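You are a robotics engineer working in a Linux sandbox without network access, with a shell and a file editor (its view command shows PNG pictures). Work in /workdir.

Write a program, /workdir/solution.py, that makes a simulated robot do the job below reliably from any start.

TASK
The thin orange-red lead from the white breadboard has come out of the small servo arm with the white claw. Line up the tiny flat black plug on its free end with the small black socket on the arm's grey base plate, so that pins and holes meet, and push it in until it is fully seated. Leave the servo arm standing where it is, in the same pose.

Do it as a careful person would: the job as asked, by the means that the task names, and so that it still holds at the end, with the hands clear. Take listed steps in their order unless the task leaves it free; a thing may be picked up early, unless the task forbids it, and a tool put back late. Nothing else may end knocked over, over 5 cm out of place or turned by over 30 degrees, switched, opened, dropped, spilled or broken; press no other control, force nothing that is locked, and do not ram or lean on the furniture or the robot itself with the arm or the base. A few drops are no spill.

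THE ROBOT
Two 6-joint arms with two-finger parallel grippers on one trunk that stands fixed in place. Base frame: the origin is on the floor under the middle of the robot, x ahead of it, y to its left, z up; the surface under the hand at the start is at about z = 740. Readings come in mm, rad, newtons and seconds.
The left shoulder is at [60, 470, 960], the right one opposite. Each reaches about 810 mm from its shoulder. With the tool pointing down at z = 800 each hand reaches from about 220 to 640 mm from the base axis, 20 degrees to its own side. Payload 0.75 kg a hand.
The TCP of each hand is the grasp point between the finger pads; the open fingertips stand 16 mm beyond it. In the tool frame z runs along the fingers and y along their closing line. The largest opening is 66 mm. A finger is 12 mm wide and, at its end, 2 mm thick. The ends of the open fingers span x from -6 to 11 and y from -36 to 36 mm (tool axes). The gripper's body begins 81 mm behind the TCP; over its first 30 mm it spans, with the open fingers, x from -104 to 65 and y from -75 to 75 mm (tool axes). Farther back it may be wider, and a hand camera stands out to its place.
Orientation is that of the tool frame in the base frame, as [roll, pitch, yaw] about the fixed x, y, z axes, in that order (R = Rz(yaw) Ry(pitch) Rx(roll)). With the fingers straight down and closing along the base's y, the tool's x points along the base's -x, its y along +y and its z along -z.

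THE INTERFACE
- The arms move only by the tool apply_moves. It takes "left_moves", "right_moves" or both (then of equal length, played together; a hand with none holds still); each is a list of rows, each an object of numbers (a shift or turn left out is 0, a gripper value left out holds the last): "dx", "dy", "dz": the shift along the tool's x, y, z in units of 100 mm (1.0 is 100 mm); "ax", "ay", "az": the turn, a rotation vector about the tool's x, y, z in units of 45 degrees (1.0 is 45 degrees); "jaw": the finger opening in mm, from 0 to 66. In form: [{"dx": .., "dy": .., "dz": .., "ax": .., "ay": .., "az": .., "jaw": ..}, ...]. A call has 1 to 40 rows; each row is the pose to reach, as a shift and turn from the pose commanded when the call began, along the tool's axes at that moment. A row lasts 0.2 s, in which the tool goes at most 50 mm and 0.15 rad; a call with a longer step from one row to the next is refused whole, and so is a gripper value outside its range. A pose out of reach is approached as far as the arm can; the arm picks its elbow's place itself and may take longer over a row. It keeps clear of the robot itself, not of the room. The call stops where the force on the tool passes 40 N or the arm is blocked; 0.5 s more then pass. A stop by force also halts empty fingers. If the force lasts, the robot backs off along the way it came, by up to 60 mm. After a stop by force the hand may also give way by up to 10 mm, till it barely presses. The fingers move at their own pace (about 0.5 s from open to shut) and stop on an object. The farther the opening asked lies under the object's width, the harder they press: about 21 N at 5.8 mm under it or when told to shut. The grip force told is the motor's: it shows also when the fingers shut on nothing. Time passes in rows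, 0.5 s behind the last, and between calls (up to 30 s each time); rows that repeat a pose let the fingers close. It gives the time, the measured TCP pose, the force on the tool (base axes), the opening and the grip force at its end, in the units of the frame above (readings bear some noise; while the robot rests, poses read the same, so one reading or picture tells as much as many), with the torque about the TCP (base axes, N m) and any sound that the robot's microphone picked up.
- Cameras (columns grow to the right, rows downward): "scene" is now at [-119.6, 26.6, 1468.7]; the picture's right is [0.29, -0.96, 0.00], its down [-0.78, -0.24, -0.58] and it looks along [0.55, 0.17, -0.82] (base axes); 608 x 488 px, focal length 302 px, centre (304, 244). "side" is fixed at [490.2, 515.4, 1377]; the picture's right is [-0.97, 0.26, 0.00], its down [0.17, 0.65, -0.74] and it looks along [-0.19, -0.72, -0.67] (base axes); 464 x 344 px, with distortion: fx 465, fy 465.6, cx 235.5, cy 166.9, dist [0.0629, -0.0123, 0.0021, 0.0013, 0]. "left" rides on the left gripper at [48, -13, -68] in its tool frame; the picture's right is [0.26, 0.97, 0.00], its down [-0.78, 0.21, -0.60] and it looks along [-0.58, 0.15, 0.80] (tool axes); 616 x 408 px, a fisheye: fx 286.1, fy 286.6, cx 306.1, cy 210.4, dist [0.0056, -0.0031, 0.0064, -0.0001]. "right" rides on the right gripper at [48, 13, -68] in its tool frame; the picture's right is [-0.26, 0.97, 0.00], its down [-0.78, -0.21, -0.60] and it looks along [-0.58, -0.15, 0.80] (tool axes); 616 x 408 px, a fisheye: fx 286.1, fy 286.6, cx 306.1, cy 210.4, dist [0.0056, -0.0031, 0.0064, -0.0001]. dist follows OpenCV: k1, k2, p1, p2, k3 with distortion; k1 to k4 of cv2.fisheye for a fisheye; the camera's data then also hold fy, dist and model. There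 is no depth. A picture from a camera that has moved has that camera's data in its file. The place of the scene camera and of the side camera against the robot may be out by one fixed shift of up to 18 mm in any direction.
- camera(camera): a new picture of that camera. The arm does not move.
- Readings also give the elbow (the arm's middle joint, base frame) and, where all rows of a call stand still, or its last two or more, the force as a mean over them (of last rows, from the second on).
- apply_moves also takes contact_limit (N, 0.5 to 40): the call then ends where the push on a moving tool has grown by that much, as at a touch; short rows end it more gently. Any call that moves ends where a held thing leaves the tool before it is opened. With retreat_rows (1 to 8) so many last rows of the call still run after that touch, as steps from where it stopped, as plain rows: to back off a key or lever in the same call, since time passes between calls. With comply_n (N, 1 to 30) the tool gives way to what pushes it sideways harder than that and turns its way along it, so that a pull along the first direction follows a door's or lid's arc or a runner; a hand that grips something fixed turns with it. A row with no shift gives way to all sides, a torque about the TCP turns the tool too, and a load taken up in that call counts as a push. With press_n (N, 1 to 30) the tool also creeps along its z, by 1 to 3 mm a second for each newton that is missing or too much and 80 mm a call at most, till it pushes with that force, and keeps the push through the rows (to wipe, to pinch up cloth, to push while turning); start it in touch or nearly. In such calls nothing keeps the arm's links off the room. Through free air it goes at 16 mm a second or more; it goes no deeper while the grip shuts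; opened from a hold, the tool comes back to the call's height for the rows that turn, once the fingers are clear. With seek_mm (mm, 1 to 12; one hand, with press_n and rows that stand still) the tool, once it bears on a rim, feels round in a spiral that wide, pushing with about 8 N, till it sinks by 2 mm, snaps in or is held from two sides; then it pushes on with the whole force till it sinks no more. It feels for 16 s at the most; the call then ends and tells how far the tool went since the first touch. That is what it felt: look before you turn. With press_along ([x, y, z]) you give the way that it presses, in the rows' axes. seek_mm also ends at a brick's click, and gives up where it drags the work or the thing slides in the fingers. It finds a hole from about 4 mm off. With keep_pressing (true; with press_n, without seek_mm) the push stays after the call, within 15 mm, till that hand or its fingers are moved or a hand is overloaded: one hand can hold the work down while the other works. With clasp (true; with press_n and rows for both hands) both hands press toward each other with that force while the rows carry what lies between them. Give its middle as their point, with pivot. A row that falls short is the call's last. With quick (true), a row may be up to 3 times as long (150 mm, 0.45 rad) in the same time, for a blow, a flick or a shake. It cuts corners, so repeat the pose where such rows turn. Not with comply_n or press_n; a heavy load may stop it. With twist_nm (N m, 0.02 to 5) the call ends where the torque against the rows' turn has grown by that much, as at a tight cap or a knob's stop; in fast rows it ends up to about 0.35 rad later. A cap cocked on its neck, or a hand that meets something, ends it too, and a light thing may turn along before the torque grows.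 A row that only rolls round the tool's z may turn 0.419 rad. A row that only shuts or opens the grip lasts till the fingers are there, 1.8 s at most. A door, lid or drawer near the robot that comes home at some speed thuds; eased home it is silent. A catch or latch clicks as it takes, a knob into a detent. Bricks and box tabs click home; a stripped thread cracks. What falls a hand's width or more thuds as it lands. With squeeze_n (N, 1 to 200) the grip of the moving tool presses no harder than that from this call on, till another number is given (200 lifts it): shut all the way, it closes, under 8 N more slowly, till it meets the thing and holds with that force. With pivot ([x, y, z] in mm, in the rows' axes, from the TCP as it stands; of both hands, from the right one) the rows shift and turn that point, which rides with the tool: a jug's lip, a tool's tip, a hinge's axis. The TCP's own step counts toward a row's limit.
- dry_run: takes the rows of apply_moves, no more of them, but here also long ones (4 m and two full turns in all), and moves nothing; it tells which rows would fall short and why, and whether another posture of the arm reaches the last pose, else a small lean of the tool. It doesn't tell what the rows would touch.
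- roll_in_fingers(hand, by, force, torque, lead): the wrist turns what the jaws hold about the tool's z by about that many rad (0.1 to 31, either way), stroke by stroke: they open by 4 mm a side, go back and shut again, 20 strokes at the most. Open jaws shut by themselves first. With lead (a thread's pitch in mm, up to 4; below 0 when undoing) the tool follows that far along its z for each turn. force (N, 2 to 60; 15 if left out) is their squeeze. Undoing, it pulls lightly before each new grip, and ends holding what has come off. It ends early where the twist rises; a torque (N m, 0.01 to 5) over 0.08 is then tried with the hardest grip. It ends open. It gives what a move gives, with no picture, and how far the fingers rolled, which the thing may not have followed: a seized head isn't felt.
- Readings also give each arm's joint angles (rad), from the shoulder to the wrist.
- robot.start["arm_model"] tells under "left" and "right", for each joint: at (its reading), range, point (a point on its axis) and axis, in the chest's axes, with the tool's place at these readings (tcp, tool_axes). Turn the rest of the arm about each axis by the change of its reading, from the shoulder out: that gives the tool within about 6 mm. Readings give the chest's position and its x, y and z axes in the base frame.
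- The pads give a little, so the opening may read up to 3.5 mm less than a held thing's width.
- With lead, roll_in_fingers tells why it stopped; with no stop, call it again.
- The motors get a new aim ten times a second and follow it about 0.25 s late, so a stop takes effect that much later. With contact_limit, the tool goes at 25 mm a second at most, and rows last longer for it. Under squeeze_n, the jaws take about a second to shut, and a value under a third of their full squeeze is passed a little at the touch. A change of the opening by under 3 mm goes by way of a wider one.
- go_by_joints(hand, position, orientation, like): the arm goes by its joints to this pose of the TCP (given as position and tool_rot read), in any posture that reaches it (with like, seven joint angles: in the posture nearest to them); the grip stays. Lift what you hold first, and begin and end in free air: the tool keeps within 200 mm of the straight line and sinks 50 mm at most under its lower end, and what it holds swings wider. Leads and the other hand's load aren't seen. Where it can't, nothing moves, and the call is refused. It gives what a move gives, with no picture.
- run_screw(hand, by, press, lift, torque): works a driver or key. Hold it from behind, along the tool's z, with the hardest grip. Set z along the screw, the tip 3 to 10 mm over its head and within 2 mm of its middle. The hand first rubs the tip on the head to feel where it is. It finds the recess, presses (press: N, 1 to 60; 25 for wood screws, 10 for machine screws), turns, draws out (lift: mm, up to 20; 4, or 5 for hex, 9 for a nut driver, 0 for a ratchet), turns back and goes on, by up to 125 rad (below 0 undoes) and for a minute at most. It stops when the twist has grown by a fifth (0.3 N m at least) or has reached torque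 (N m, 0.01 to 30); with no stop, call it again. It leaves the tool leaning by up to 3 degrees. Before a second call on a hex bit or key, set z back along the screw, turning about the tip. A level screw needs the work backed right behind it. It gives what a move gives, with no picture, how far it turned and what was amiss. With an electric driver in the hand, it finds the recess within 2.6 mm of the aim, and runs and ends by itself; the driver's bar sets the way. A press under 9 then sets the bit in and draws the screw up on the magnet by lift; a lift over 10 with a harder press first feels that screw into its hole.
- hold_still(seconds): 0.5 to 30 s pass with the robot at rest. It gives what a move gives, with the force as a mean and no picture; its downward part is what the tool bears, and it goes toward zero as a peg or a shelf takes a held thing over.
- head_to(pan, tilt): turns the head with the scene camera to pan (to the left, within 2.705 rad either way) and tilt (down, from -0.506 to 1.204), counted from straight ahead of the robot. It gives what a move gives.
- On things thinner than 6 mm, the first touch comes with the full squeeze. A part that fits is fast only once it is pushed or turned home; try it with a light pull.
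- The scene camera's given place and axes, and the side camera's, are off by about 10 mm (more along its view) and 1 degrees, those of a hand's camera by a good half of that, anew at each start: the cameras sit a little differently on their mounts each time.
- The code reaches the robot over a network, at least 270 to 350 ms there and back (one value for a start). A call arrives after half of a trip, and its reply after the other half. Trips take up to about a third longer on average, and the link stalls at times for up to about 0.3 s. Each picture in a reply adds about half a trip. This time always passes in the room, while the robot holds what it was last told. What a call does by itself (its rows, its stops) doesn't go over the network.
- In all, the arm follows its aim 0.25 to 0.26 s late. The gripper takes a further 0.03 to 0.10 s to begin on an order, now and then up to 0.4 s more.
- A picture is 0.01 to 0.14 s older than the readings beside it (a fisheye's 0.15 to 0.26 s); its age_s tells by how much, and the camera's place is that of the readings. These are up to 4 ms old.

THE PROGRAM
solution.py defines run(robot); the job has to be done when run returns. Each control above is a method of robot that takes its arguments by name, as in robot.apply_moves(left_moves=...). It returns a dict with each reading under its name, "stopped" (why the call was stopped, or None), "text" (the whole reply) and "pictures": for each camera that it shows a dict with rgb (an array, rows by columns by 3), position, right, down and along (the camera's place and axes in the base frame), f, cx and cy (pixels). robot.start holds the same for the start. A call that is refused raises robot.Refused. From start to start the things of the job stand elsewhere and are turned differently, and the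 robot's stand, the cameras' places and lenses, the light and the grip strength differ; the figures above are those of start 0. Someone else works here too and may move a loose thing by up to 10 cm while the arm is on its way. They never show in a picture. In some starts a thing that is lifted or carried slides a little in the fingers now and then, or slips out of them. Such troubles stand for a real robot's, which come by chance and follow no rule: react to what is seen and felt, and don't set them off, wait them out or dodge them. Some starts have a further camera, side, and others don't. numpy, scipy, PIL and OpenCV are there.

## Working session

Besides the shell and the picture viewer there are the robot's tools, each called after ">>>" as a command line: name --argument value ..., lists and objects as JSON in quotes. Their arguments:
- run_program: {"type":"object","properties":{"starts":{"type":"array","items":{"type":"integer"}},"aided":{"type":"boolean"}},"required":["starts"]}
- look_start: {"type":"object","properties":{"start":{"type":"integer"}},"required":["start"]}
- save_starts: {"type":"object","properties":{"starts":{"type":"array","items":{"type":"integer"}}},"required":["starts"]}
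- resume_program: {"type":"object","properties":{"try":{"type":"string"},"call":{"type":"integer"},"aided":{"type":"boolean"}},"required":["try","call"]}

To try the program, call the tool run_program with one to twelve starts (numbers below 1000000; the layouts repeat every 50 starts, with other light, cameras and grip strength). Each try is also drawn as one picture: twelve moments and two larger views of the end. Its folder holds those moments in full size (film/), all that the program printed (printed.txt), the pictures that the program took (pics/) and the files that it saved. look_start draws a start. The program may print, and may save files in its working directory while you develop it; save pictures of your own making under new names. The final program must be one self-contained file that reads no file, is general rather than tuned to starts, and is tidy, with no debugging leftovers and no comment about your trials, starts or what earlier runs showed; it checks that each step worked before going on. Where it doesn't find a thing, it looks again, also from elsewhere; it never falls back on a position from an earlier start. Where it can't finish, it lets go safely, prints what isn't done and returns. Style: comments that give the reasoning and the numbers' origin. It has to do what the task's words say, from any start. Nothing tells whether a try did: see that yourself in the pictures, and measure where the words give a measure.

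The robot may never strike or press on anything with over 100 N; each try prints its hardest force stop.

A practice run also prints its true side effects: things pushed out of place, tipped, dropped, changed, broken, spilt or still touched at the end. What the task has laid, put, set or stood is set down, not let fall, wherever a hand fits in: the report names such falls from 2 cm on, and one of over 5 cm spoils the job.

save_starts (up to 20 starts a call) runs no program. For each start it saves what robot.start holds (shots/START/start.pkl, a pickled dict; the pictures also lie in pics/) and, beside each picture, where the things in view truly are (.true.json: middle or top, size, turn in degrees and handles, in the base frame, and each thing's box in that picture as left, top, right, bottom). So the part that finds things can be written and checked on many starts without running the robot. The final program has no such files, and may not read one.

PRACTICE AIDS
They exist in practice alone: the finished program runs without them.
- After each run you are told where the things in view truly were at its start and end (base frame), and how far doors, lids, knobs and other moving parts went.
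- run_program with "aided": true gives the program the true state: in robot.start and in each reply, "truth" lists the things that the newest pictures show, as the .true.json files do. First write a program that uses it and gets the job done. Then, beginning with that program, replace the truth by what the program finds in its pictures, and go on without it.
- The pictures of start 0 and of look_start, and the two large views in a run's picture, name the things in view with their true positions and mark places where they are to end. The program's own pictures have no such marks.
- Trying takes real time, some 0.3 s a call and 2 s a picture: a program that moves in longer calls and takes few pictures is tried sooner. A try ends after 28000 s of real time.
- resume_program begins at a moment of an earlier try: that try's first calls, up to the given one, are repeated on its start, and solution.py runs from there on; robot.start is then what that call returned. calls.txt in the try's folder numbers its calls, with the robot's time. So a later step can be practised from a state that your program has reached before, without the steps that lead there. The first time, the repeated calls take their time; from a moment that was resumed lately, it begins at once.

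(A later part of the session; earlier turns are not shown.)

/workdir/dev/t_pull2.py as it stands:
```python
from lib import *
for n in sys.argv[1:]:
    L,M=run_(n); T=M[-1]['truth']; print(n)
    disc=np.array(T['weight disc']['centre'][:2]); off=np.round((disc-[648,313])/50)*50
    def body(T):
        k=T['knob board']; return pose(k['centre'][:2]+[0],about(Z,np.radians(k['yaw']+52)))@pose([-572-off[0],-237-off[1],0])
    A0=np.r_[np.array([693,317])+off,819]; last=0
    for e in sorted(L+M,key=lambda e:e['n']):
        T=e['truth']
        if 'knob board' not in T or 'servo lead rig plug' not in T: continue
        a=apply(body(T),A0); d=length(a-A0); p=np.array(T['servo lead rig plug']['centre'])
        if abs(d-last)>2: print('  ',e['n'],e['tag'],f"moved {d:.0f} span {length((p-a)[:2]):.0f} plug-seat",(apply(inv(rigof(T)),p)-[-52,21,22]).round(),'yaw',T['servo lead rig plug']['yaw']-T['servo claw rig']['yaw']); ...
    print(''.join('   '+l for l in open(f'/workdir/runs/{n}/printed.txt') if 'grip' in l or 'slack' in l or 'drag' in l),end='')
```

>>> run_program --starts '[542,545,520,505,538,507,528,535]' --aided true

```text
start 542: the program ran to its end; ended at 488 s after 199 calls; force stops 0; side effects: none; picture: runs/064_start542/film.png
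truly, at the start (base frame, mm): servo lead rig plug middle [503.0, 117.0, 746.0], turned 17.0 degrees; servo claw rig middle [468.0, -119.0, 765.0], turned 151.0 degrees; claw thumb middle [337.0, -70.0, 828.0], turned to 17.5 degrees (shut 0.0, open 35.0); claw finger middle [356.0, -35.0, 828.0], turned to 17.5 degrees (shut 0.0, open 35.0); claw wrist middle [383.0, -66.0, 815.0], turned to 0.0 degrees (shut -75.0, open 75.0); claw boom middle [432.0, -89.0, 826.0], turned to -0.0 degrees (shut -25.0, open 50.0); claw turntable middle [470.0, -116.0, 815.0], turned to -0.0 degrees (shut -75.0, open 75.0); knob board middle [572.0, 287.0, 760.0], turned -52.0 degrees; servo lead middle [625.0, 202.0, 757.0]; crocodile clip middle [600.0, 362.0, 800.0], turned -142.0 degrees; claw wire middle [616.0, 344.0, 798.0]; roll wire middle [603.0, 366.0, 793.0]; pan wire middle [605.0, 365.0, 794.0]; crocodile clip middle [659.0, 288.0, 793.0], turned -142.0 degrees; tilt wire middle [649.0, 330.0, 801.0]
truly, at the end (base frame, mm): servo lead rig plug middle [503.0, -162.0, 762.0], turned 144.0 degrees; servo claw rig middle [468.0, -119.0, 765.0], turned 151.0 degrees; stripboard middle [525.0, -595.0, 748.0], turned -84.0 degrees; crocodile clip middle [599.0, 321.0, 805.0], turned -165.0 degrees; pan wire middle [605.0, 322.0, 795.0]; claw wire middle [606.0, 299.0, 800.0]; knob board middle [544.0, 265.0, 760.0], turned -76.0 degrees; pliers middle [607.0, -616.0, 748.0], turned -94.0 degrees; weight disc middle [649.0, 363.0, 768.0], turned -102.0 degrees; fibreboard base plate middle [682.0, 451.0, 742.0], turned -113.0 degrees; crocodile clip middle [623.0, 233.0, 784.0], turned -165.0 degrees; breadboard middle [680.0, 297.0, 802.0], turned -165.0 degrees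; claw turntable middle [470.0, -116.0, 815.0], turned to 0.0 degrees (shut -75.0, open 75.0); claw boom middle [432.0, -89.0, 826.0], turned to -0.1 degrees (shut -25.0, open 50.0); test cube middle [700.0, -335.0, 748.0], turned -78.0 degrees; screw dish middle [730.0, -410.0, 753.0], turned -90.0 degrees
truly, parts that move: claw thumb turns from 0 (shut) to 35 (open) degrees: 17.5 at the start, 17.5 to 17.5 on the way, 17.5 at the end; claw finger turns from 0 (shut) to 35 (open) degrees: 17.5 at the start, 17.5 to 17.5 on the way, 17.5 at the end; claw wrist turns from -75 (shut) to 75 (open) degrees: 0 at the start, 0 to 0 on the way, 0 at the end; claw boom turns from -25 (shut) to 50 (open) degrees: -0 at the start, -0.1 to -0 on the way, -0.1 at the end; claw turntable turns from -75 (shut) to 75 (open) degrees: -0 at the start, -0 to -0 on the way, 0 at the end; tilt knob turns from -150 (shut) to 150 (open) degrees: -50 at the start, -50 to -50 on the way, -50 at the end; claw knob turns from -150 (shut) to 150 (open) degrees: 0 at the start, 0 to 0 on the way, -0 at the end; roll knob turns from -150 (shut) to 150 (open) degrees: -0 at the start, -0 to -0 on the way, -0 at the end
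[30] the left hand's pictures do not match the servo arm @calibrate<survey<_s<attempt
stored s.pkl 60
[70] [506.4 113.8 745.2] yaw 17 tilt 5 46 grip none
aim [0. 0. 0.] 0.98
lead 0.9 1.0
dragged 8.78 left [-144.3  -80.5] 50.0
[109] [368.8  79.6 744.6] yaw 28 tilt 48 43 grip none
aim [-0. -1.  0.] 1.03
lead 0.6 1.0
dragged 5.95 left [-1.   3.7] 50.0
[146] [373.1 116.  746. ] yaw 50 tilt 55 46 grip 7.4 right w12 lean 44 open 20
   wound 0.82 est 527
held 11.4 [ 0.1 -0.  -0. ] [-0.2  0.5  0.5] 0.46
slack 11.98
  [178] ['heard: snap']
ins 0 2 0 [-0.1  0.1  1.5 -0.   0.1  0. ] 11.4
The socket lies at the end of the lead's reach, so the breadboard may have been drawn along.
END 199 488.2 TRUE [503.0, -162.0, 762.0] inrig [-51.5  20.6  22. ] yaw 144.0 tilt 0

start 545: the program ran to its end; ended at 281 s after 137 calls; force stops 0; side effects: none; picture: runs/064_start545/film.png
truly, at the start (base frame, mm): servo lead rig plug middle [334.0, -60.0, 746.0], turned -163.0 degrees; servo claw rig middle [467.0, -159.0, 765.0], turned 130.0 degrees; claw finger middle [393.0, -40.0, 828.0], turned to 17.5 degrees (shut 0.0, open 35.0); claw thumb middle [363.0, -65.0, 828.0], turned to 17.5 degrees (shut 0.0, open 35.0); claw wrist middle [408.0, -78.0, 815.0], turned to 0.0 degrees (shut -75.0, open 75.0); claw boom middle [444.0, -117.0, 826.0], turned to -0.0 degrees (shut -25.0, open 50.0); servo lead middle [538.0, 95.0, 766.0]; claw turntable middle [470.0, -157.0, 815.0], turned to -0.0 degrees (shut -75.0, open 75.0); pan knob middle [524.0, 219.0, 769.0], turned to 0.0 degrees (shut -150.0, open 150.0); roll knob middle [544.0, 194.0, 769.0], turned to 0.0 degrees (shut -150.0, open 150.0); tilt knob middle [563.0, 169.0, 769.0], turned to -50.0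 degrees (shut -150.0, open 150.0); claw knob middle [583.0, 144.0, 769.0], turned to 0.0 degrees (shut -150.0, open 150.0); knob board middle [572.0, 187.0, 760.0], turned -52.0 degrees; crocodile clip middle [600.0, 262.0, 800.0], turned -142.0 degrees; claw wire middle [616.0, 244.0, 798.0]; roll wire middle [603.0, 266.0, 793.0]
truly, at the end (base frame, mm): servo lead rig plug middle [483.0, -213.0, 762.0], turned 130.0 degrees; servo claw rig middle [466.0, -159.0, 765.0], turned 129.0 degrees; stripboard middle [525.0, -695.0, 748.0], turned -84.0 degrees; crocodile clip middle [581.0, 240.0, 800.0], turned -157.0 degrees; claw turntable middle [469.0, -157.0, 815.0], turned to -0.0 degrees (shut -75.0, open 75.0); claw boom middle [444.0, -117.0, 826.0], turned to -0.1 degrees (shut -25.0, open 50.0); test cube middle [700.0, -435.0, 748.0], turned -78.0 degrees; pliers middle [607.0, -715.0, 748.0], turned -94.0 degrees; tilt knob middle [521.0, 161.0, 769.0], turned to -50.0 degrees (shut -150.0, open 150.0); knob board middle [534.0, 176.0, 760.0], turned -67.0 degrees; weight disc middle [649.0, 263.0, 768.0], turned -102.0 degrees; tilt wire middle [619.0, 196.0, 801.0]; fibreboard base plate middle [682.0, 351.0, 742.0], turned -113.0 degrees; breadboard middle [664.0, 226.0, 806.0], turned -157.0 degrees; screw dish middle [730.0, -510.0, 753.0], turned -90.0 degrees; claw wrist middle [408.0, -78.0, 815.0], turned to 0.1 degrees (shut -75.0, open 75.0)
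truly, parts that move: claw finger turns from 0 (shut) to 35 (open) degrees: 17.5 at the start, 17.5 to 17.5 on the way, 17.5 at the end; claw thumb turns from 0 (shut) to 35 (open) degrees: 17.5 at the start, 17.5 to 17.5 on the way, 17.5 at the end; claw wrist turns from -75 (shut) to 75 (open) degrees: 0 at the start, 0 to 0.1 on the way, 0.1 at the end; claw boom turns from -25 (shut) to 50 (open) degrees: -0 at the start, -0.1 to -0 on the way, -0.1 at the end; claw turntable turns from -75 (shut) to 75 (open) degrees: -0 at the start, -0 to -0 on the way, -0 at the end; pan knob turns from -150 (shut) to 150 (open) degrees: 0 at the start, 0 to 0 on the way, 0 at the end; roll knob turns from -150 (shut) to 150 (open) degrees: 0 at the start, 0 to 0 on the way, 0 at the end; tilt knob turns from -150 (shut) to 150 (open) degrees: -50 at the start, -50 to -50 on the way, -50 at the end
stored s.pkl 36
[47] [338.7 -62.1 745.2] yaw -164 tilt 4 28 grip none
aim [-2.  0.  0.] 1.04
lead 0.2 0.95
dragged 4.85 left [-62.5 117.8] -25.0
[84] [291.5  43.9 746.2] yaw -151 tilt 5 46 grip 4.4 right w3 lean -22 open 17
   wound 0.00 est 522
  [116] ['heard: snap']
ins -2.5 6 0 [ 0.5  1.   1.   0.7 -0.2 -0. ] 2.0
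The socket lies at the end of the lead's reach, so the breadboard may have been drawn along.
END 137 281.2 TRUE [483.0, -213.0, 762.0] inrig [-52.7  20.8  22. ] yaw 130.0 tilt 0

start 520: the program ran to its end; ended at 184 s after 93 calls; force stops 0; side effects: none; picture: runs/064_start520/film.png
truly, at the start (base frame, mm): servo lead rig plug middle [358.0, 179.0, 746.0], turned -106.0 degrees; servo claw rig middle [423.0, -28.0, 765.0], turned 26.0 degrees; claw turntable middle [425.0, -31.0, 815.0], turned to -0.0 degrees (shut -75.0, open 75.0); claw boom middle [469.0, -16.0, 826.0], turned to -0.0 degrees (shut -25.0, open 50.0); roll knob middle [494.0, 294.0, 769.0], turned to -0.0 degrees (shut -150.0, open 150.0); pan knob middle [474.0, 319.0, 769.0], turned to 0.0 degrees (shut -150.0, open 150.0); tilt knob middle [513.0, 269.0, 769.0], turned to -50.0 degrees (shut -150.0, open 150.0); claw thumb middle [539.0, 50.0, 828.0], turned to 17.5 degrees (shut 0.0, open 35.0); claw knob middle [533.0, 244.0, 769.0], turned to 0.0 degrees (shut -150.0, open 150.0); claw wrist middle [516.0, 10.0, 815.0], turned to 0.0 degrees (shut -75.0, open 75.0); knob board middle [522.0, 287.0, 760.0], turned -52.0 degrees; crocodile clip middle [550.0, 362.0, 800.0], turned -142.0 degrees; servo lead middle [560.0, 247.0, 758.0]; claw finger middle [557.0, 14.0, 828.0], turned to 17.5 degrees (shut 0.0, open 35.0); claw wire middle [566.0, 344.0, 798.0]; roll wire middle [553.0, 366.0, 793.0]
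truly, at the end (base frame, mm): servo lead rig plug middle [367.0, -32.0, 762.0], turned 19.0 degrees; servo claw rig middle [423.0, -28.0, 765.0], turned 26.0 degrees; crocodile clip middle [538.0, 344.0, 800.0], turned -154.0 degrees; pan knob middle [456.0, 316.0, 769.0], turned to 0.0 degrees (shut -150.0, open 150.0); pan wire middle [544.0, 346.0, 794.0]; stripboard middle [475.0, -595.0, 748.0], turned -84.0 degrees; weight disc middle [598.0, 363.0, 768.0], turned -102.0 degrees; pliers middle [557.0, -615.0, 748.0], turned -94.0 degrees; knob board middle [497.0, 276.0, 760.0], turned -62.0 degrees; breadboard middle [623.0, 335.0, 806.0], turned -154.0 degrees; crocodile clip middle [580.0, 259.0, 793.0], turned -154.0 degrees; fibreboard base plate middle [632.0, 451.0, 742.0], turned -113.0 degrees; test cube middle [650.0, -335.0, 748.0], turned -78.0 degrees; screw dish middle [680.0, -410.0, 753.0], turned -90.0 degrees; servo lead middle [491.0, 142.0, 773.0]; pen middle [730.0, -550.0, 745.0], turned -80.0 degrees
truly, parts that move: claw turntable turns from -75 (shut) to 75 (open) degrees: -0 at the start, -0 to -0 on the way, 0 at the end; claw boom turns from -25 (shut) to 50 (open) degrees: -0 at the start, -0.2 to -0 on the way, -0.2 at the end; roll knob turns from -150 (shut) to 150 (open) degrees: -0 at the start, -0 to -0 on the way, -0 at the end; pan knob turns from -150 (shut) to 150 (open) degrees: 0 at the start, 0 to 0 on the way, 0 at the end; tilt knob turns from -150 (shut) to 150 (open) degrees: -50 at the start, -50 to -50 on the way, -50 at the end; claw thumb turns from 0 (shut) to 35 (open) degrees: 17.5 at the start, 17.5 to 17.5 on the way, 17.5 at the end; claw knob turns from -150 (shut) to 150 (open) degrees: 0 at the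 start, 0 to 0 on the way, 0 at the end; claw wrist turns from -75 (shut) to 75 (open) degrees: 0 at the start, 0 to 0.1 on the way, 0.1 at the end
stored s.pkl 30
[40] [358.2 181.8 745.7] yaw -105 tilt 1 46 grip 1.2 left w12 lean 45 open 20
   wound 0.00 est 467
  [72] ['heard: snap']
ins 0 -0.7 0 [-0.1  0.3  0.1  0.  -0.1 -0.1] 11.2
END 93 183.4 TRUE [367.0, -32.0, 762.0] inrig [-52.1  21.   22. ] yaw 19.0 tilt 0

start 505: the program ran to its end; ended at 359 s after 164 calls; force stops 0; side effects: none; picture: runs/064_start505/film.png
truly, at the start (base frame, mm): servo lead rig plug middle [381.0, 77.0, 746.0], turned 31.0 degrees; servo claw rig middle [359.0, -158.0, 765.0], turned 98.0 degrees; claw finger middle [359.0, -18.0, 828.0], turned to 17.5 degrees (shut 0.0, open 35.0); claw thumb middle [319.0, -24.0, 828.0], turned to 17.5 degrees (shut 0.0, open 35.0); claw wrist middle [351.0, -58.0, 815.0], turned to 0.0 degrees (shut -75.0, open 75.0); claw boom middle [361.0, -111.0, 826.0], turned to -0.0 degrees (shut -25.0, open 50.0); claw turntable middle [363.0, -158.0, 815.0], turned to -0.0 degrees (shut -75.0, open 75.0); tilt knob middle [513.0, 219.0, 769.0], turned to -50.0 degrees (shut -150.0, open 150.0); roll knob middle [494.0, 244.0, 769.0], turned to -0.0 degrees (shut -150.0, open 150.0); claw knob middle [533.0, 194.0, 769.0], turned to 0.0 degrees (shut -150.0, open 150.0); servo lead middle [543.0, 157.0, 761.0]; pan knob middle [474.0, 269.0, 769.0], turned to 0.0 degrees (shut -150.0, open 150.0); knob board middle [522.0, 237.0, 760.0], turned -52.0 degrees; crocodile clip middle [550.0, 312.0, 800.0], turned -142.0 degrees; claw wire middle [566.0, 294.0, 798.0]; crocodile clip middle [609.0, 238.0, 793.0], turned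 -142.0 degrees
truly, at the end (base frame, mm): servo lead rig plug middle [346.0, -213.0, 762.0], turned 98.0 degrees; servo claw rig middle [359.0, -158.0, 765.0], turned 98.0 degrees; stripboard middle [475.0, -645.0, 748.0], turned -84.0 degrees; pliers middle [557.0, -666.0, 748.0], turned -94.0 degrees; claw turntable middle [362.0, -158.0, 815.0], turned to 0.0 degrees (shut -75.0, open 75.0); weight disc middle [599.0, 313.0, 768.0], turned -102.0 degrees; crocodile clip middle [567.0, 242.0, 785.0], turned -173.0 degrees; test cube middle [650.0, -385.0, 748.0], turned -78.0 degrees; fibreboard base plate middle [632.0, 401.0, 742.0], turned -113.0 degrees; pan wire middle [571.0, 240.0, 784.0]; screw dish middle [680.0, -460.0, 753.0], turned -90.0 degrees; claw boom middle [361.0, -111.0, 826.0], turned to -0.1 degrees (shut -25.0, open 50.0); knob board middle [501.0, 191.0, 761.0], turned -82.0 degrees; tilt wire middle [593.0, 189.0, 781.0]; crocodile clip middle [575.0, 149.0, 771.0], turned -173.0 degrees; pen middle [730.0, -600.0, 745.0], turned -80.0 degrees
truly, parts that move: claw finger turns from 0 (shut) to 35 (open) degrees: 17.5 at the start, 17.5 to 17.5 on the way, 17.5 at the end; claw thumb turns from 0 (shut) to 35 (open) degrees: 17.5 at the start, 17.5 to 17.5 on the way, 17.5 at the end; claw wrist turns from -75 (shut) to 75 (open) degrees: 0 at the start, 0 to 0 on the way, 0 at the end; claw boom turns from -25 (shut) to 50 (open) degrees: -0 at the start, -0.1 to -0 on the way, -0.1 at the end; claw turntable turns from -75 (shut) to 75 (open) degrees: -0 at the start, -0 to -0 on the way, 0 at the end; tilt knob turns from -150 (shut) to 150 (open) degrees: -50 at the start, -50 to -50 on the way, -50 at the end; roll knob turns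 from -150 (shut) to 150 (open) degrees: -0 at the start, -0 to -0 on the way, 0 at the end; claw knob turns from -150 (shut) to 150 (open) degrees: 0 at the start, 0 to 0 on the way, 0 at the end
stored s.pkl 30
[40] [380.9  71.3 745.1] yaw 32 tilt 3 43 grip none
aim [0. 0. 0.] 0.96
lead 0.7 1.0
dragged 5.86 left [183.8 -77.7] 25.0
[77] [541.9 -12.5 746.8] yaw 73 tilt 23 46 grip 2.2 right w3 lean 32 open 11
   wound 0.00 est 587
[93] the fingers are 0.0 mm apart, not on the plug as planned @sight_held<new<pick<attempt
[112] [540.5 -27.6 745.8] yaw 83 tilt 18 46 grip 2.8 right w3 lean 37 open 11
   wound 0.00 est 587
  [144] ['heard: snap']
ins 0 -0.7 0 [ 0.4 -0.6  0.1  0.1  0.2 -0.2] 2.2
The socket lies at the end of the lead's reach, so the breadboard may have been drawn along.
END 164 359.1 TRUE [346.0, -213.0, 762.0] inrig [-52.7  20.5  22. ] yaw 98.0 tilt 0

start 538: the program ran to its end; ended at 307 s after 130 calls; force stops 0; side effects: none; picture: runs/064_start538/film.png
truly, at the start (base frame, mm): servo lead rig plug middle [463.0, 129.0, 746.0], turned -151.0 degrees; servo claw rig middle [405.0, -131.0, 765.0], turned 76.0 degrees; claw thumb middle [419.0, 8.0, 828.0], turned to 17.5 degrees (shut 0.0, open 35.0); claw finger middle [457.0, -1.0, 828.0], turned to 17.5 degrees (shut 0.0, open 35.0); claw wrist middle [435.0, -35.0, 815.0], turned to 0.0 degrees (shut -75.0, open 75.0); claw boom middle [425.0, -88.0, 826.0], turned to -0.0 degrees (shut -25.0, open 50.0); claw turntable middle [408.0, -132.0, 815.0], turned to -0.0 degrees (shut -75.0, open 75.0); knob board middle [572.0, 237.0, 760.0], turned -52.0 degrees; crocodile clip middle [600.0, 312.0, 800.0], turned -142.0 degrees; claw wire middle [616.0, 294.0,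 798.0]; pan wire middle [605.0, 315.0, 794.0]; servo lead middle [637.0, 190.0, 758.0]; crocodile clip middle [658.0, 238.0, 793.0], turned -142.0 degrees; tilt wire middle [649.0, 280.0, 801.0]; weight disc middle [648.0, 313.0, 768.0], turned -102.0 degrees
truly, at the end (base frame, mm): servo lead rig plug middle [372.0, -177.0, 762.0], turned 75.0 degrees; servo claw rig middle [405.0, -131.0, 765.0], turned 76.0 degrees; stripboard middle [525.0, -645.0, 748.0], turned -84.0 degrees; pliers middle [607.0, -665.0, 748.0], turned -94.0 degrees; tilt knob middle [506.0, 192.0, 774.0], turned to -50.0 degrees (shut -150.0, open 150.0); claw turntable middle [408.0, -132.0, 815.0], turned to 0.0 degrees (shut -75.0, open 75.0); knob board middle [523.0, 200.0, 762.0], turned -92.0 degrees; crocodile clip middle [599.0, 237.0, 777.0], turned 179.0 degrees; weight disc middle [648.0, 313.0, 768.0], turned -102.0 degrees; pan wire middle [604.0, 236.0, 777.0]; claw knob middle [505.0, 160.0, 775.0], turned to -0.0 degrees (shut -150.0, open 150.0); fibreboard base plate middle [682.0, 401.0, 742.0], turned -113.0 degrees; test cube middle [700.0, -385.0, 748.0], turned -78.0 degrees; claw boom middle [425.0, -88.0, 826.0], turned to -0.2 degrees (shut -25.0, open 50.0); screw dish middle [730.0, -460.0, 753.0], turned -90.0 degrees
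truly, parts that move: claw thumb turns from 0 (shut) to 35 (open) degrees: 17.5 at the start, 17.5 to 17.5 on the way, 17.5 at the end; claw finger turns from 0 (shut) to 35 (open) degrees: 17.5 at the start, 17.5 to 17.5 on the way, 17.5 at the end; claw wrist turns from -75 (shut) to 75 (open) degrees: 0 at the start, 0 to 0.1 on the way, 0.1 at the end; claw boom turns from -25 (shut) to 50 (open) degrees: -0 at the start, -0.2 to -0 on the way, -0.2 at the end; claw turntable turns from -75 (shut) to 75 (open) degrees: -0 at the start, -0 to -0 on the way, 0 at the end; pan knob turns from -150 (shut) to 150 (open) degrees: 0 at the start, 0 to 0 on the way, 0 at the end; roll knob turns from -150 (shut) to 150 (open) degrees: -0 at the start, -0 to -0 on the way, 0 at the end; claw knob turns from -150 (shut) to 150 (open) degrees: 0 at the start, 0 to 0 on the way, -0 at the end
stored s.pkl 31
[41] [465.8 129.6 745. ] yaw -151 tilt 0 46 grip none
aim [0. 0. 0.] 1.0
lead 0.3 1.0
dragged 4.27 left [-151.1   35. ] 0.0
[78] [333.7 166.  745.1] yaw -144 tilt 3 46 grip 2.8 right w3 lean 46 open 17
   wound 0.00 est 563
  [110] ['heard: snap']
ins 0 0 0 [ 0.7 -0.3  0.3 -0.2 -0.3 -0. ] 2.0
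The socket lies at the end of the lead's reach, so the breadboard may have been drawn along.
END 130 306.7 TRUE [372.0, -177.0, 762.0] inrig [-52.6  20.9  22. ] yaw 75.0 tilt 0

start 507: the program ran to its end; ended at 442 s after 205 calls; force stops 0; side effects: none; picture: runs/064_start507/film.png
truly, at the start (base frame, mm): servo lead rig plug middle [501.0, 182.0, 746.0], turned -157.0 degrees; servo claw rig middle [433.0, 1.0, 765.0], turned 112.0 degrees; claw turntable middle [436.0, 2.0, 815.0], turned to -0.0 degrees (shut -75.0, open 75.0); claw boom middle [424.0, 48.0, 826.0], turned to -0.0 degrees (shut -25.0, open 50.0); claw wrist middle [401.0, 96.0, 815.0], turned to 0.0 degrees (shut -75.0, open 75.0); claw thumb middle [363.0, 122.0, 828.0], turned to 17.5 degrees (shut 0.0, open 35.0); claw finger middle [399.0, 137.0, 828.0], turned to 17.5 degrees (shut 0.0, open 35.0); pan knob middle [524.0, 319.0, 769.0], turned to 0.0 degrees (shut -150.0, open 150.0); knob board middle [572.0, 287.0, 760.0], turned -52.0 degrees
truly, at the end (base frame, mm): servo lead rig plug middle [433.0, -55.0, 762.0], turned 112.0 degrees; servo claw rig middle [433.0, 1.0, 765.0], turned 112.0 degrees; stripboard middle [525.0, -595.0, 748.0], turned -84.0 degrees; knob board middle [572.0, 287.0, 760.0], turned -52.0 degrees; pliers middle [607.0, -616.0, 748.0], turned -94.0 degrees; weight disc middle [648.0, 363.0, 768.0], turned -102.0 degrees; breadboard middle [684.0, 371.0, 806.0], turned -142.0 degrees; claw finger middle [399.0, 137.0, 828.0], turned to 17.5 degrees (shut 0.0, open 35.0); claw thumb middle [363.0, 122.0, 828.0], turned to 17.5 degrees (shut 0.0, open 35.0); fibreboard base plate middle [682.0, 450.0, 742.0],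 turned -113.0 degrees; claw wrist middle [401.0, 96.0, 815.0], turned to 0.0 degrees (shut -75.0, open 75.0); test cube middle [700.0, -335.0, 748.0], turned -78.0 degrees; screw dish middle [730.0, -410.0, 753.0], turned -90.0 degrees; servo lead middle [580.0, 146.0, 792.0]
truly, parts that move: claw turntable turns from -75 (shut) to 75 (open) degrees: -0 at the start, -0 to -0 on the way, 0 at the end; claw boom turns from -25 (shut) to 50 (open) degrees: -0 at the start, -0.1 to -0 on the way, -0.1 at the end; claw wrist turns from -75 (shut) to 75 (open) degrees: 0 at the start, 0 to 0 on the way, 0 at the end; claw thumb turns from 0 (shut) to 35 (open) degrees: 17.5 at the start, 17.5 to 17.5 on the way, 17.5 at the end; claw finger turns from 0 (shut) to 35 (open) degrees: 17.5 at the start, 17.5 to 17.5 on the way, 17.5 at the end; pan knob turns from -150 (shut) to 150 (open) degrees: 0 at the start, 0 to 0 on the way, 0 at the end; roll knob turns from -150 (shut) to 150 (open) degrees: -0 at the start, -0 to -0 on the way, -0 at the end; tilt knob turns from -150 (shut) to 150 (open) degrees: -50 at the start, -50 to -50 on the way, -50 at the end
stored s.pkl 33
[43] [497.9 177.4 746.2] yaw -158 tilt 0 43 grip none
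aim [0. 0. 0.] 1.0
lead 1.2 1.0
dragged 8.63 left [  47.3 -158.5] -25.0
[79] [546.1  14.4 746.5] yaw -137 tilt 7 46 grip 7.0 right w3 lean 31 open 21
   wound 0.00 est 476
[96] the fingers are 0.0 mm apart, not on the plug as planned @sight_held<new<pick<attempt
[116] [544.4  32.  745.4] yaw -141 tilt 4 46 grip 9.6 right w3 lean -23 open 19
   wound 1.00 est 476
aim [-2. -0. -0.] 0.88
lead 0.4 1.0
dragged 6.61 left [-16.4 -48.4] -25.0
[153] [529.2  -7.2 747.3] yaw -129 tilt 15 25 grip 7.1 right w3 lean 25 open 21
   wound 0.00 est 476
  [184] ['heard: snap']
ins 0 -0.7 0 [-0.5 -0.1 -0.2 -0.2  0.2  0.2] 2.0
END 205 441.7 TRUE [433.0, -55.0, 762.0] inrig [-51.9  21.   22. ] yaw 112.0 tilt 0

start 528: the program ran to its end; ended at 320 s after 135 calls; force stops 2, the hardest at 40 N; side effects: none; picture: runs/064_start528/film.png
truly, at the start (base frame, mm): servo lead rig plug middle [453.0, 119.0, 746.0], turned -88.0 degrees; servo claw rig middle [411.0, -69.0, 765.0], turned 113.0 degrees; claw turntable middle [414.0, -68.0, 815.0], turned to -0.0 degrees (shut -75.0, open 75.0); claw boom middle [402.0, -23.0, 826.0], turned to -0.0 degrees (shut -25.0, open 50.0); claw finger middle [375.0, 66.0, 828.0], turned to 17.5 degrees (shut 0.0, open 35.0); claw thumb middle [339.0, 51.0, 828.0], turned to 17.5 degrees (shut 0.0, open 35.0); claw wrist middle [378.0, 26.0, 815.0], turned to 0.0 degrees (shut -75.0, open 75.0); pan knob middle [474.0, 269.0, 769.0], turned to 0.0 degrees (shut -150.0, open 150.0); roll knob middle [494.0, 244.0, 769.0], turned to -0.0 degrees (shut -150.0, open 150.0); tilt knob middle [513.0, 219.0, 769.0], turned to -50.0 degrees (shut -150.0, open 150.0); claw knob middle [533.0, 194.0, 769.0], turned to 0.0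 degrees (shut -150.0, open 150.0); knob board middle [522.0, 237.0, 760.0], turned -52.0 degrees; crocodile clip middle [550.0, 312.0, 800.0], turned -142.0 degrees; claw wire middle [566.0, 294.0, 798.0]; roll wire middle [553.0, 316.0, 793.0]; pan wire middle [555.0, 315.0, 794.0]
truly, at the end (base frame, mm): servo lead rig plug middle [412.0, -125.0, 762.0], turned 106.0 degrees; servo claw rig middle [411.0, -69.0, 765.0], turned 113.0 degrees; crocodile clip middle [553.0, 300.0, 800.0], turned -152.0 degrees; stripboard middle [475.0, -645.0, 748.0], turned -84.0 degrees; pliers middle [557.0, -666.0, 748.0], turned -94.0 degrees; weight disc middle [599.0, 313.0, 768.0], turned -102.0 degrees; fibreboard base plate middle [632.0, 400.0, 742.0], turned -113.0 degrees; tilt knob middle [503.0, 213.0, 769.0], turned to -50.0 degrees (shut -150.0, open 150.0); test cube middle [650.0, -385.0, 748.0], turned -78.0 degrees; breadboard middle [638.0, 294.0, 806.0], turned -152.0 degrees; knob board middle [514.0, 229.0, 760.0], turned -60.0 degrees; screw dish middle [680.0, -460.0, 753.0], turned -90.0 degrees; claw knob middle [518.0, 185.0, 769.0], turned to 0.0 degrees (shut -150.0, open 150.0); crocodile clip middle [597.0, 217.0, 793.0], turned -152.0 degrees; claw turntable middle [414.0, -68.0, 815.0], turned to -0.1 degrees (shut -75.0, open 75.0); claw finger middle [376.0, 66.0, 828.0], turned to 17.5 degrees (shut 0.0, open 35.0)
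truly, parts that move: claw turntable turns from -75 (shut) to 75 (open) degrees: -0 at the start, -0.1 to -0 on the way, -0.1 at the end; claw boom turns from -25 (shut) to 50 (open) degrees: -0 at the start, -0.1 to -0 on the way, -0.1 at the end; claw finger turns from 0 (shut) to 35 (open) degrees: 17.5 at the start, 17.5 to 17.5 on the way, 17.5 at the end; claw thumb turns from 0 (shut) to 35 (open) degrees: 17.5 at the start, 17.5 to 17.5 on the way, 17.5 at the end; claw wrist turns from -75 (shut) to 75 (open) degrees: 0 at the start, 0 to 0 on the way, 0 at the end; pan knob turns from -150 (shut) to 150 (open) degrees: 0 at the start, 0 to 0 on the way, -0 at the end; roll knob turns from -150 (shut) to 150 (open) degrees: -0 at the start, -0 to -0 on the way, -0 at the end; tilt knob turns from -150 (shut) to 150 (open) degrees: -50 at the start, -50 to -50 on the way, -50 at the end
stored s.pkl 33
[43] [448.  115.1 745.1] yaw -89 tilt 1 46 grip none
aim [0. 0. 0.] 1.0
lead 1.2 1.0
dragged 11.62 left [  91.4 -142.6] 25.0
[80] [546.2 -20.9 745.2] yaw -31 tilt 4 46 grip 6.2 right w3 lean -25 open 17
   wound 0.04 est 482
  [114] ['heard: snap']
ins 0 -1 0 [-0.6  1.  -3.4  0.4  0.1  0.1] 2.0
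  [130] ['stopped in row 6 (right hand): the force on the tool passed its limit at 40 N (the readings are from after the stop); the commanded pose is now the measured one']
  [132] ['stopped in row 8 (right hand): the force on the tool passed its limit at 40 N (the readings are from after the stop); the commanded pose is now the measured one']
[133] the right hand did not get there: stopped in row 8 (right hand): the force on the tool passed its limit at 40 N (the readings are from after the stop); the commanded pose is now the measured one @play<_logged<play<_logged
Not sure: the plug is in its socket, but the display was not seen to light.
END 135 319.3 TRUE [412.0, -125.0, 762.0] inrig [-51.9  21.   22. ] yaw 106.0 tilt 0

start 535: the program ran to its end; ended at 494 s after 241 calls; force stops 0; side effects: none; picture: runs/064_start535/film.png
truly, at the start (base frame, mm): servo lead rig plug middle [433.0, 125.0, 746.0], turned 149.0 degrees; servo claw rig middle [414.0, -151.0, 765.0], turned -43.0 degrees; claw boom middle [442.0, -190.0, 826.0], turned to -0.0 degrees (shut -25.0, open 50.0); claw turntable middle [412.0, -154.0, 815.0], turned to -0.0 degrees (shut -75.0, open 75.0); claw wrist middle [483.0, -224.0, 815.0], turned to 0.0 degrees (shut -75.0, open 75.0); claw finger middle [502.0, -260.0, 828.0], turned to 17.5 degrees (shut 0.0, open 35.0); claw thumb middle [529.0, -231.0, 828.0], turned to 17.5 degrees (shut 0.0, open 35.0); pan knob middle [524.0, 219.0, 769.0], turned to 0.0 degrees (shut -150.0, open 150.0); knob board middle [572.0, 187.0, 760.0], turned -52.0 degrees; crocodile clip middle [600.0, 262.0, 800.0], turned -142.0 degrees; claw wire middle [616.0, 244.0, 798.0]; roll wire middle [603.0, 266.0, 793.0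]; pan wire middle [605.0, 265.0, 794.0]; servo lead middle [625.0, 147.0, 758.0]; tilt wire middle [649.0, 230.0, 801.0]; crocodile clip middle [659.0, 188.0, 793.0], turned -142.0 degrees
truly, at the end (base frame, mm): servo lead rig plug middle [390.0, -100.0, 762.0], turned -43.0 degrees; servo claw rig middle [414.0, -151.0, 765.0], turned -43.0 degrees; claw finger middle [502.0, -260.0, 828.0], turned to 17.5 degrees (shut 0.0, open 35.0); claw wrist middle [483.0, -224.0, 814.0], turned to 0.1 degrees (shut -75.0, open 75.0); claw thumb middle [529.0, -231.0, 828.0], turned to 17.5 degrees (shut 0.0, open 35.0); claw boom middle [442.0, -189.0, 826.0], turned to -0.2 degrees (shut -25.0, open 50.0); crocodile clip middle [598.0, 263.0, 800.0], turned -145.0 degrees; roll wire middle [602.0, 265.0, 793.0]; pan wire middle [603.0, 265.0, 795.0]; claw turntable middle [411.0, -154.0, 815.0], turned to 0.0 degrees (shut -75.0, open 75.0); stripboard middle [525.0, -695.0, 748.0], turned -84.0 degrees; claw wire middle [615.0, 244.0, 798.0]; tilt wire middle [647.0, 229.0, 803.0]; weight disc middle [649.0, 263.0, 768.0], turned -102.0 degrees; pliers middle [607.0, -716.0, 748.0], turned -94.0 degrees; fibreboard base plate middle [682.0, 351.0, 742.0], turned -113.0 degrees
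truly, parts that move: claw boom turns from -25 (shut) to 50 (open) degrees: -0 at the start, -0.2 to -0 on the way, -0.2 at the end; claw turntable turns from -75 (shut) to 75 (open) degrees: -0 at the start, -0 to -0 on the way, 0 at the end; claw wrist turns from -75 (shut) to 75 (open) degrees: 0 at the start, 0 to 0.1 on the way, 0.1 at the end; claw finger turns from 0 (shut) to 35 (open) degrees: 17.5 at the start, 17.5 to 17.5 on the way, 17.5 at the end; claw thumb turns from 0 (shut) to 35 (open) degrees: 17.5 at the start, 17.5 to 17.5 on the way, 17.5 at the end; pan knob turns from -150 (shut) to 150 (open) degrees: 0 at the start, 0 to 0 on the way, -0 at the end; roll knob turns from -150 (shut) to 150 (open) degrees: -0 at the start, -0 to -0 on the way, -0 at the end; claw knob turns from -150 (shut) to 150 (open) degrees: 0 at the start, 0 to 0 on the way, -0 at the end
stored s.pkl 30
[40] [435.4 125.8 746.8] yaw 150 tilt 1 46 grip 9.9 right w3 lean -20 open 21
   wound 0.69 est 448
aim [0. 1. 0.] 0.99
lead 0.8 1.0
dragged 2.93 left [-89.7  82.8] 25.0
[77] [346.4 202.3 745.8] yaw 162 tilt 3 45 grip 0.8 left w12 lean 39 open 20
   wound 0.11 est 448
  [109] ['heard: snap']
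ins 0 -1 0 [ 0.5  0.3  0.3 -0.1 -0.1 -0.1] 11.4
  [114] ['heard: pop']
  [115] ['heard: snap']
  [120] ['heard: pop']
[130] the plug came out again when it was let go @attempt<run<run<<module>
[145] close views show no plug near [ 393. -100.  750.] @inspect<new<find_plug<attempt
aim [-6. -5. -0.] 1.0
lead 0.9 1.0
dragged 2.15 left [-36.1 237.6] 0.0
[189] [336.3 176.6 747.7] yaw -146 tilt 13 46 grip 1.9 left w12 lean 47 open 20
   wound 0.11 est 448
slack 11.89
  [220] ['heard: snap']
ins 0 1 0 [-0.2  0.3  0.4 -0.   0.1  0.2] 11.6
END 241 493.7 TRUE [390.0, -100.0, 762.0] inrig [-52.3  20.9  22. ] yaw -43.0 tilt 0
```

```bash
cd /workdir/dev; cat strip.py; python t_pull2.py 064_start535 064_start542 064_start545 064_start520 064_start505 064_start538 064_start528; sed -n 100,135p ../runs/064_start535/calls.txt | cut -c1-150; ls ../runs/064_start535/film
```

```text
from lib import *
# strip.py run:n0-n1 ... : hand pictures round the fingertips, and the plug's true course
ims=[]
for a in sys.argv[1:]:
    name,r=a.split(':'); n0,n1=map(int,r.split('-')); L,M=run_(name)
    for e in L:
        if e['cam']!='scene' and n0<=e['n']<=n1 and e['tag']!='view_of':
            v=getview(e); p=e['truth']['servo lead rig plug']; c=v.pixels(apply(inv(e['mount']),FINGERTIP)).astype(int)
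            im=show(v,k=1.25,crop=(c[0]-100,c[1]-100,c[0]+100,c[1]+70),g=0.7); cv2.putText(im,f"{name[-3:]} {e['n']} {e['tag']} y{p['yaw']:.0f} t{p['tilt']}",(2,12),0,0.45,(255,0,0),1); ims.append(im)
    last=None
    for m in M:
        if n0<=m['n']<=n1:
            p=m['truth']['servo lead rig plug']; s=f"w{m['w']:.0f} {np.array(p['centre'],int).tolist()} {p['yaw']:.0f} {p['tilt']}"
            if s!=last: print(m['n'],m['tag'][0],s,end='; ')
            last=s
    print()
if ims: mont(ims,5,'/tmp/a.png')
064_start535
   211 follow moved 3 span 486 plug-seat [ -8. -10.   6.] yaw 0.0
   [40] [435.4 125.8 746.8] yaw 150 tilt 1 46 grip 9.9 right w3 lean -20 open 21
   dragged 2.93 left [-89.7  82.8] 25.0
   [77] [346.4 202.3 745.8] yaw 162 tilt 3 45 grip 0.8 left w12 lean 39 open 20
   dragged 2.15 left [-36.1 237.6] 0.0
   [189] [336.3 176.6 747.7] yaw -146 tilt 13 46 grip 1.9 left w12 lean 47 open 20
   slack 11.89
064_start542
   85 follow moved 28 span 458 plug-seat [245. -99. -10.] yaw -71.0
   168 follow moved 36 span 503 plug-seat [-19. -27.   9.] yaw -16.0
   170 follow moved 78 span 500 plug-seat [-8. 12.  8.] yaw -7.0
   [70] [506.4 113.8 745.2] yaw 17 tilt 5 46 grip none
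   dragged 8.78 left [-144.3  -80.5] 50.0
   [109] [368.8  79.6 744.6] yaw 28 tilt 48 43 grip none
   dragged 5.95 left [-1.   3.7] 50.0
   [146] [373.1 116.  746. ] yaw 50 tilt 55 46 grip 7.4 right w12 lean 44 open 20
   slack 11.98
064_start545
   104 follow moved 31 span 505 plug-seat [24. 25.  5.] yaw 9.0
   106 follow moved 50 span 474 plug-seat [-4. -1. 10.] yaw 0.0
   [47] [338.7 -62.1 745.2] yaw -164 tilt 4 28 grip none
   dragged 4.85 left [-62.5 117.8] -25.0
   [84] [291.5  43.9 746.2] yaw -151 tilt 5 46 grip 4.4 right w3 lean -22 open 17
064_start520
   60 follow moved 27 span 455 plug-seat [-11.  32.   8.] yaw -19.0
   62 follow moved 36 span 453 plug-seat [-5.  3.  7.] yaw -6.0
   [40] [358.2 181.8 745.7] yaw -105 tilt 1 46 grip 1.2 left w12 lean 45 open 20
064_start505
   132 follow moved 117 span 514 plug-seat [-14.  -9.  14.] yaw -4.0
   [40] [380.9  71.3 745.1] yaw 32 tilt 3 43 grip none
   dragged 5.86 left [183.8 -77.7] 25.0
   [77] [541.9 -12.5 746.8] yaw 73 tilt 23 46 grip 2.2 right w3 lean 32 open 11
   [112] [540.5 -27.6 745.8] yaw 83 tilt 18 46 grip 2.8 right w3 lean 37 open 11
064_start538
   99 follow moved 137 span 470 plug-seat [-4.  3. 10.] yaw -1.0
   [41] [465.8 129.6 745. ] yaw -151 tilt 0 46 grip none
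   dragged 4.27 left [-151.1   35. ] 0.0
   [78] [333.7 166.  745.1] yaw -144 tilt 3 46 grip 2.8 right w3 lean 46 open 17
064_start528
   102 sight_held moved 26 span 484 plug-seat [-17.  -5.   6.] yaw -8.0
   [43] [448.  115.1 745.1] yaw -89 tilt 1 46 grip none
   dragged 11.62 left [  91.4 -142.6] 25.0
   [80] [546.2 -20.9 745.2] yaw -31 tilt 4 46 grip 6.2 right w3 lean -25 open 17
100 224.5 s camera
101 226.2 s apply_moves
102 227.3 s apply_moves
103 228.3 s apply_moves
104 229.4 s apply_moves
105 230.4 s apply_moves
106 231.5 s apply_moves
107 232.6 s apply_moves
108 233.7 s apply_moves
109 234.8 s apply_moves
110 235.9 s apply_moves
111 237.0 s apply_moves
112 238.0 s apply_moves
113 239.1 s apply_moves
114 240.6 s apply_moves
115 241.6 s apply_moves
116 242.7 s apply_moves
117 243.8 s apply_moves
118 244.9 s apply_moves
119 246.4 s apply_moves
120 249.4 s apply_moves
121 250.5 s apply_moves
122 252.0 s apply_moves
123 253.1 s apply_moves
124 254.1 s apply_moves
125 255.4 s apply_moves
126 256.4 s apply_moves
127 257.6 s apply_moves
128 258.6 s apply_moves
129 259.8 s apply_moves
130 261.6 s apply_moves
131 262.0 s camera
132 267.0 s apply_moves
133 268.7 s apply_moves
134 272.5 s apply_moves
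135 272.9 s camera
00_0s.png
01_18s.png
02_49s.png
03_73s.png
04_130s.png
05_159s.png
06_196s.png
07_237s.png
08_296s.png
09_347s.png
10_420s.png
11_494s.png
```

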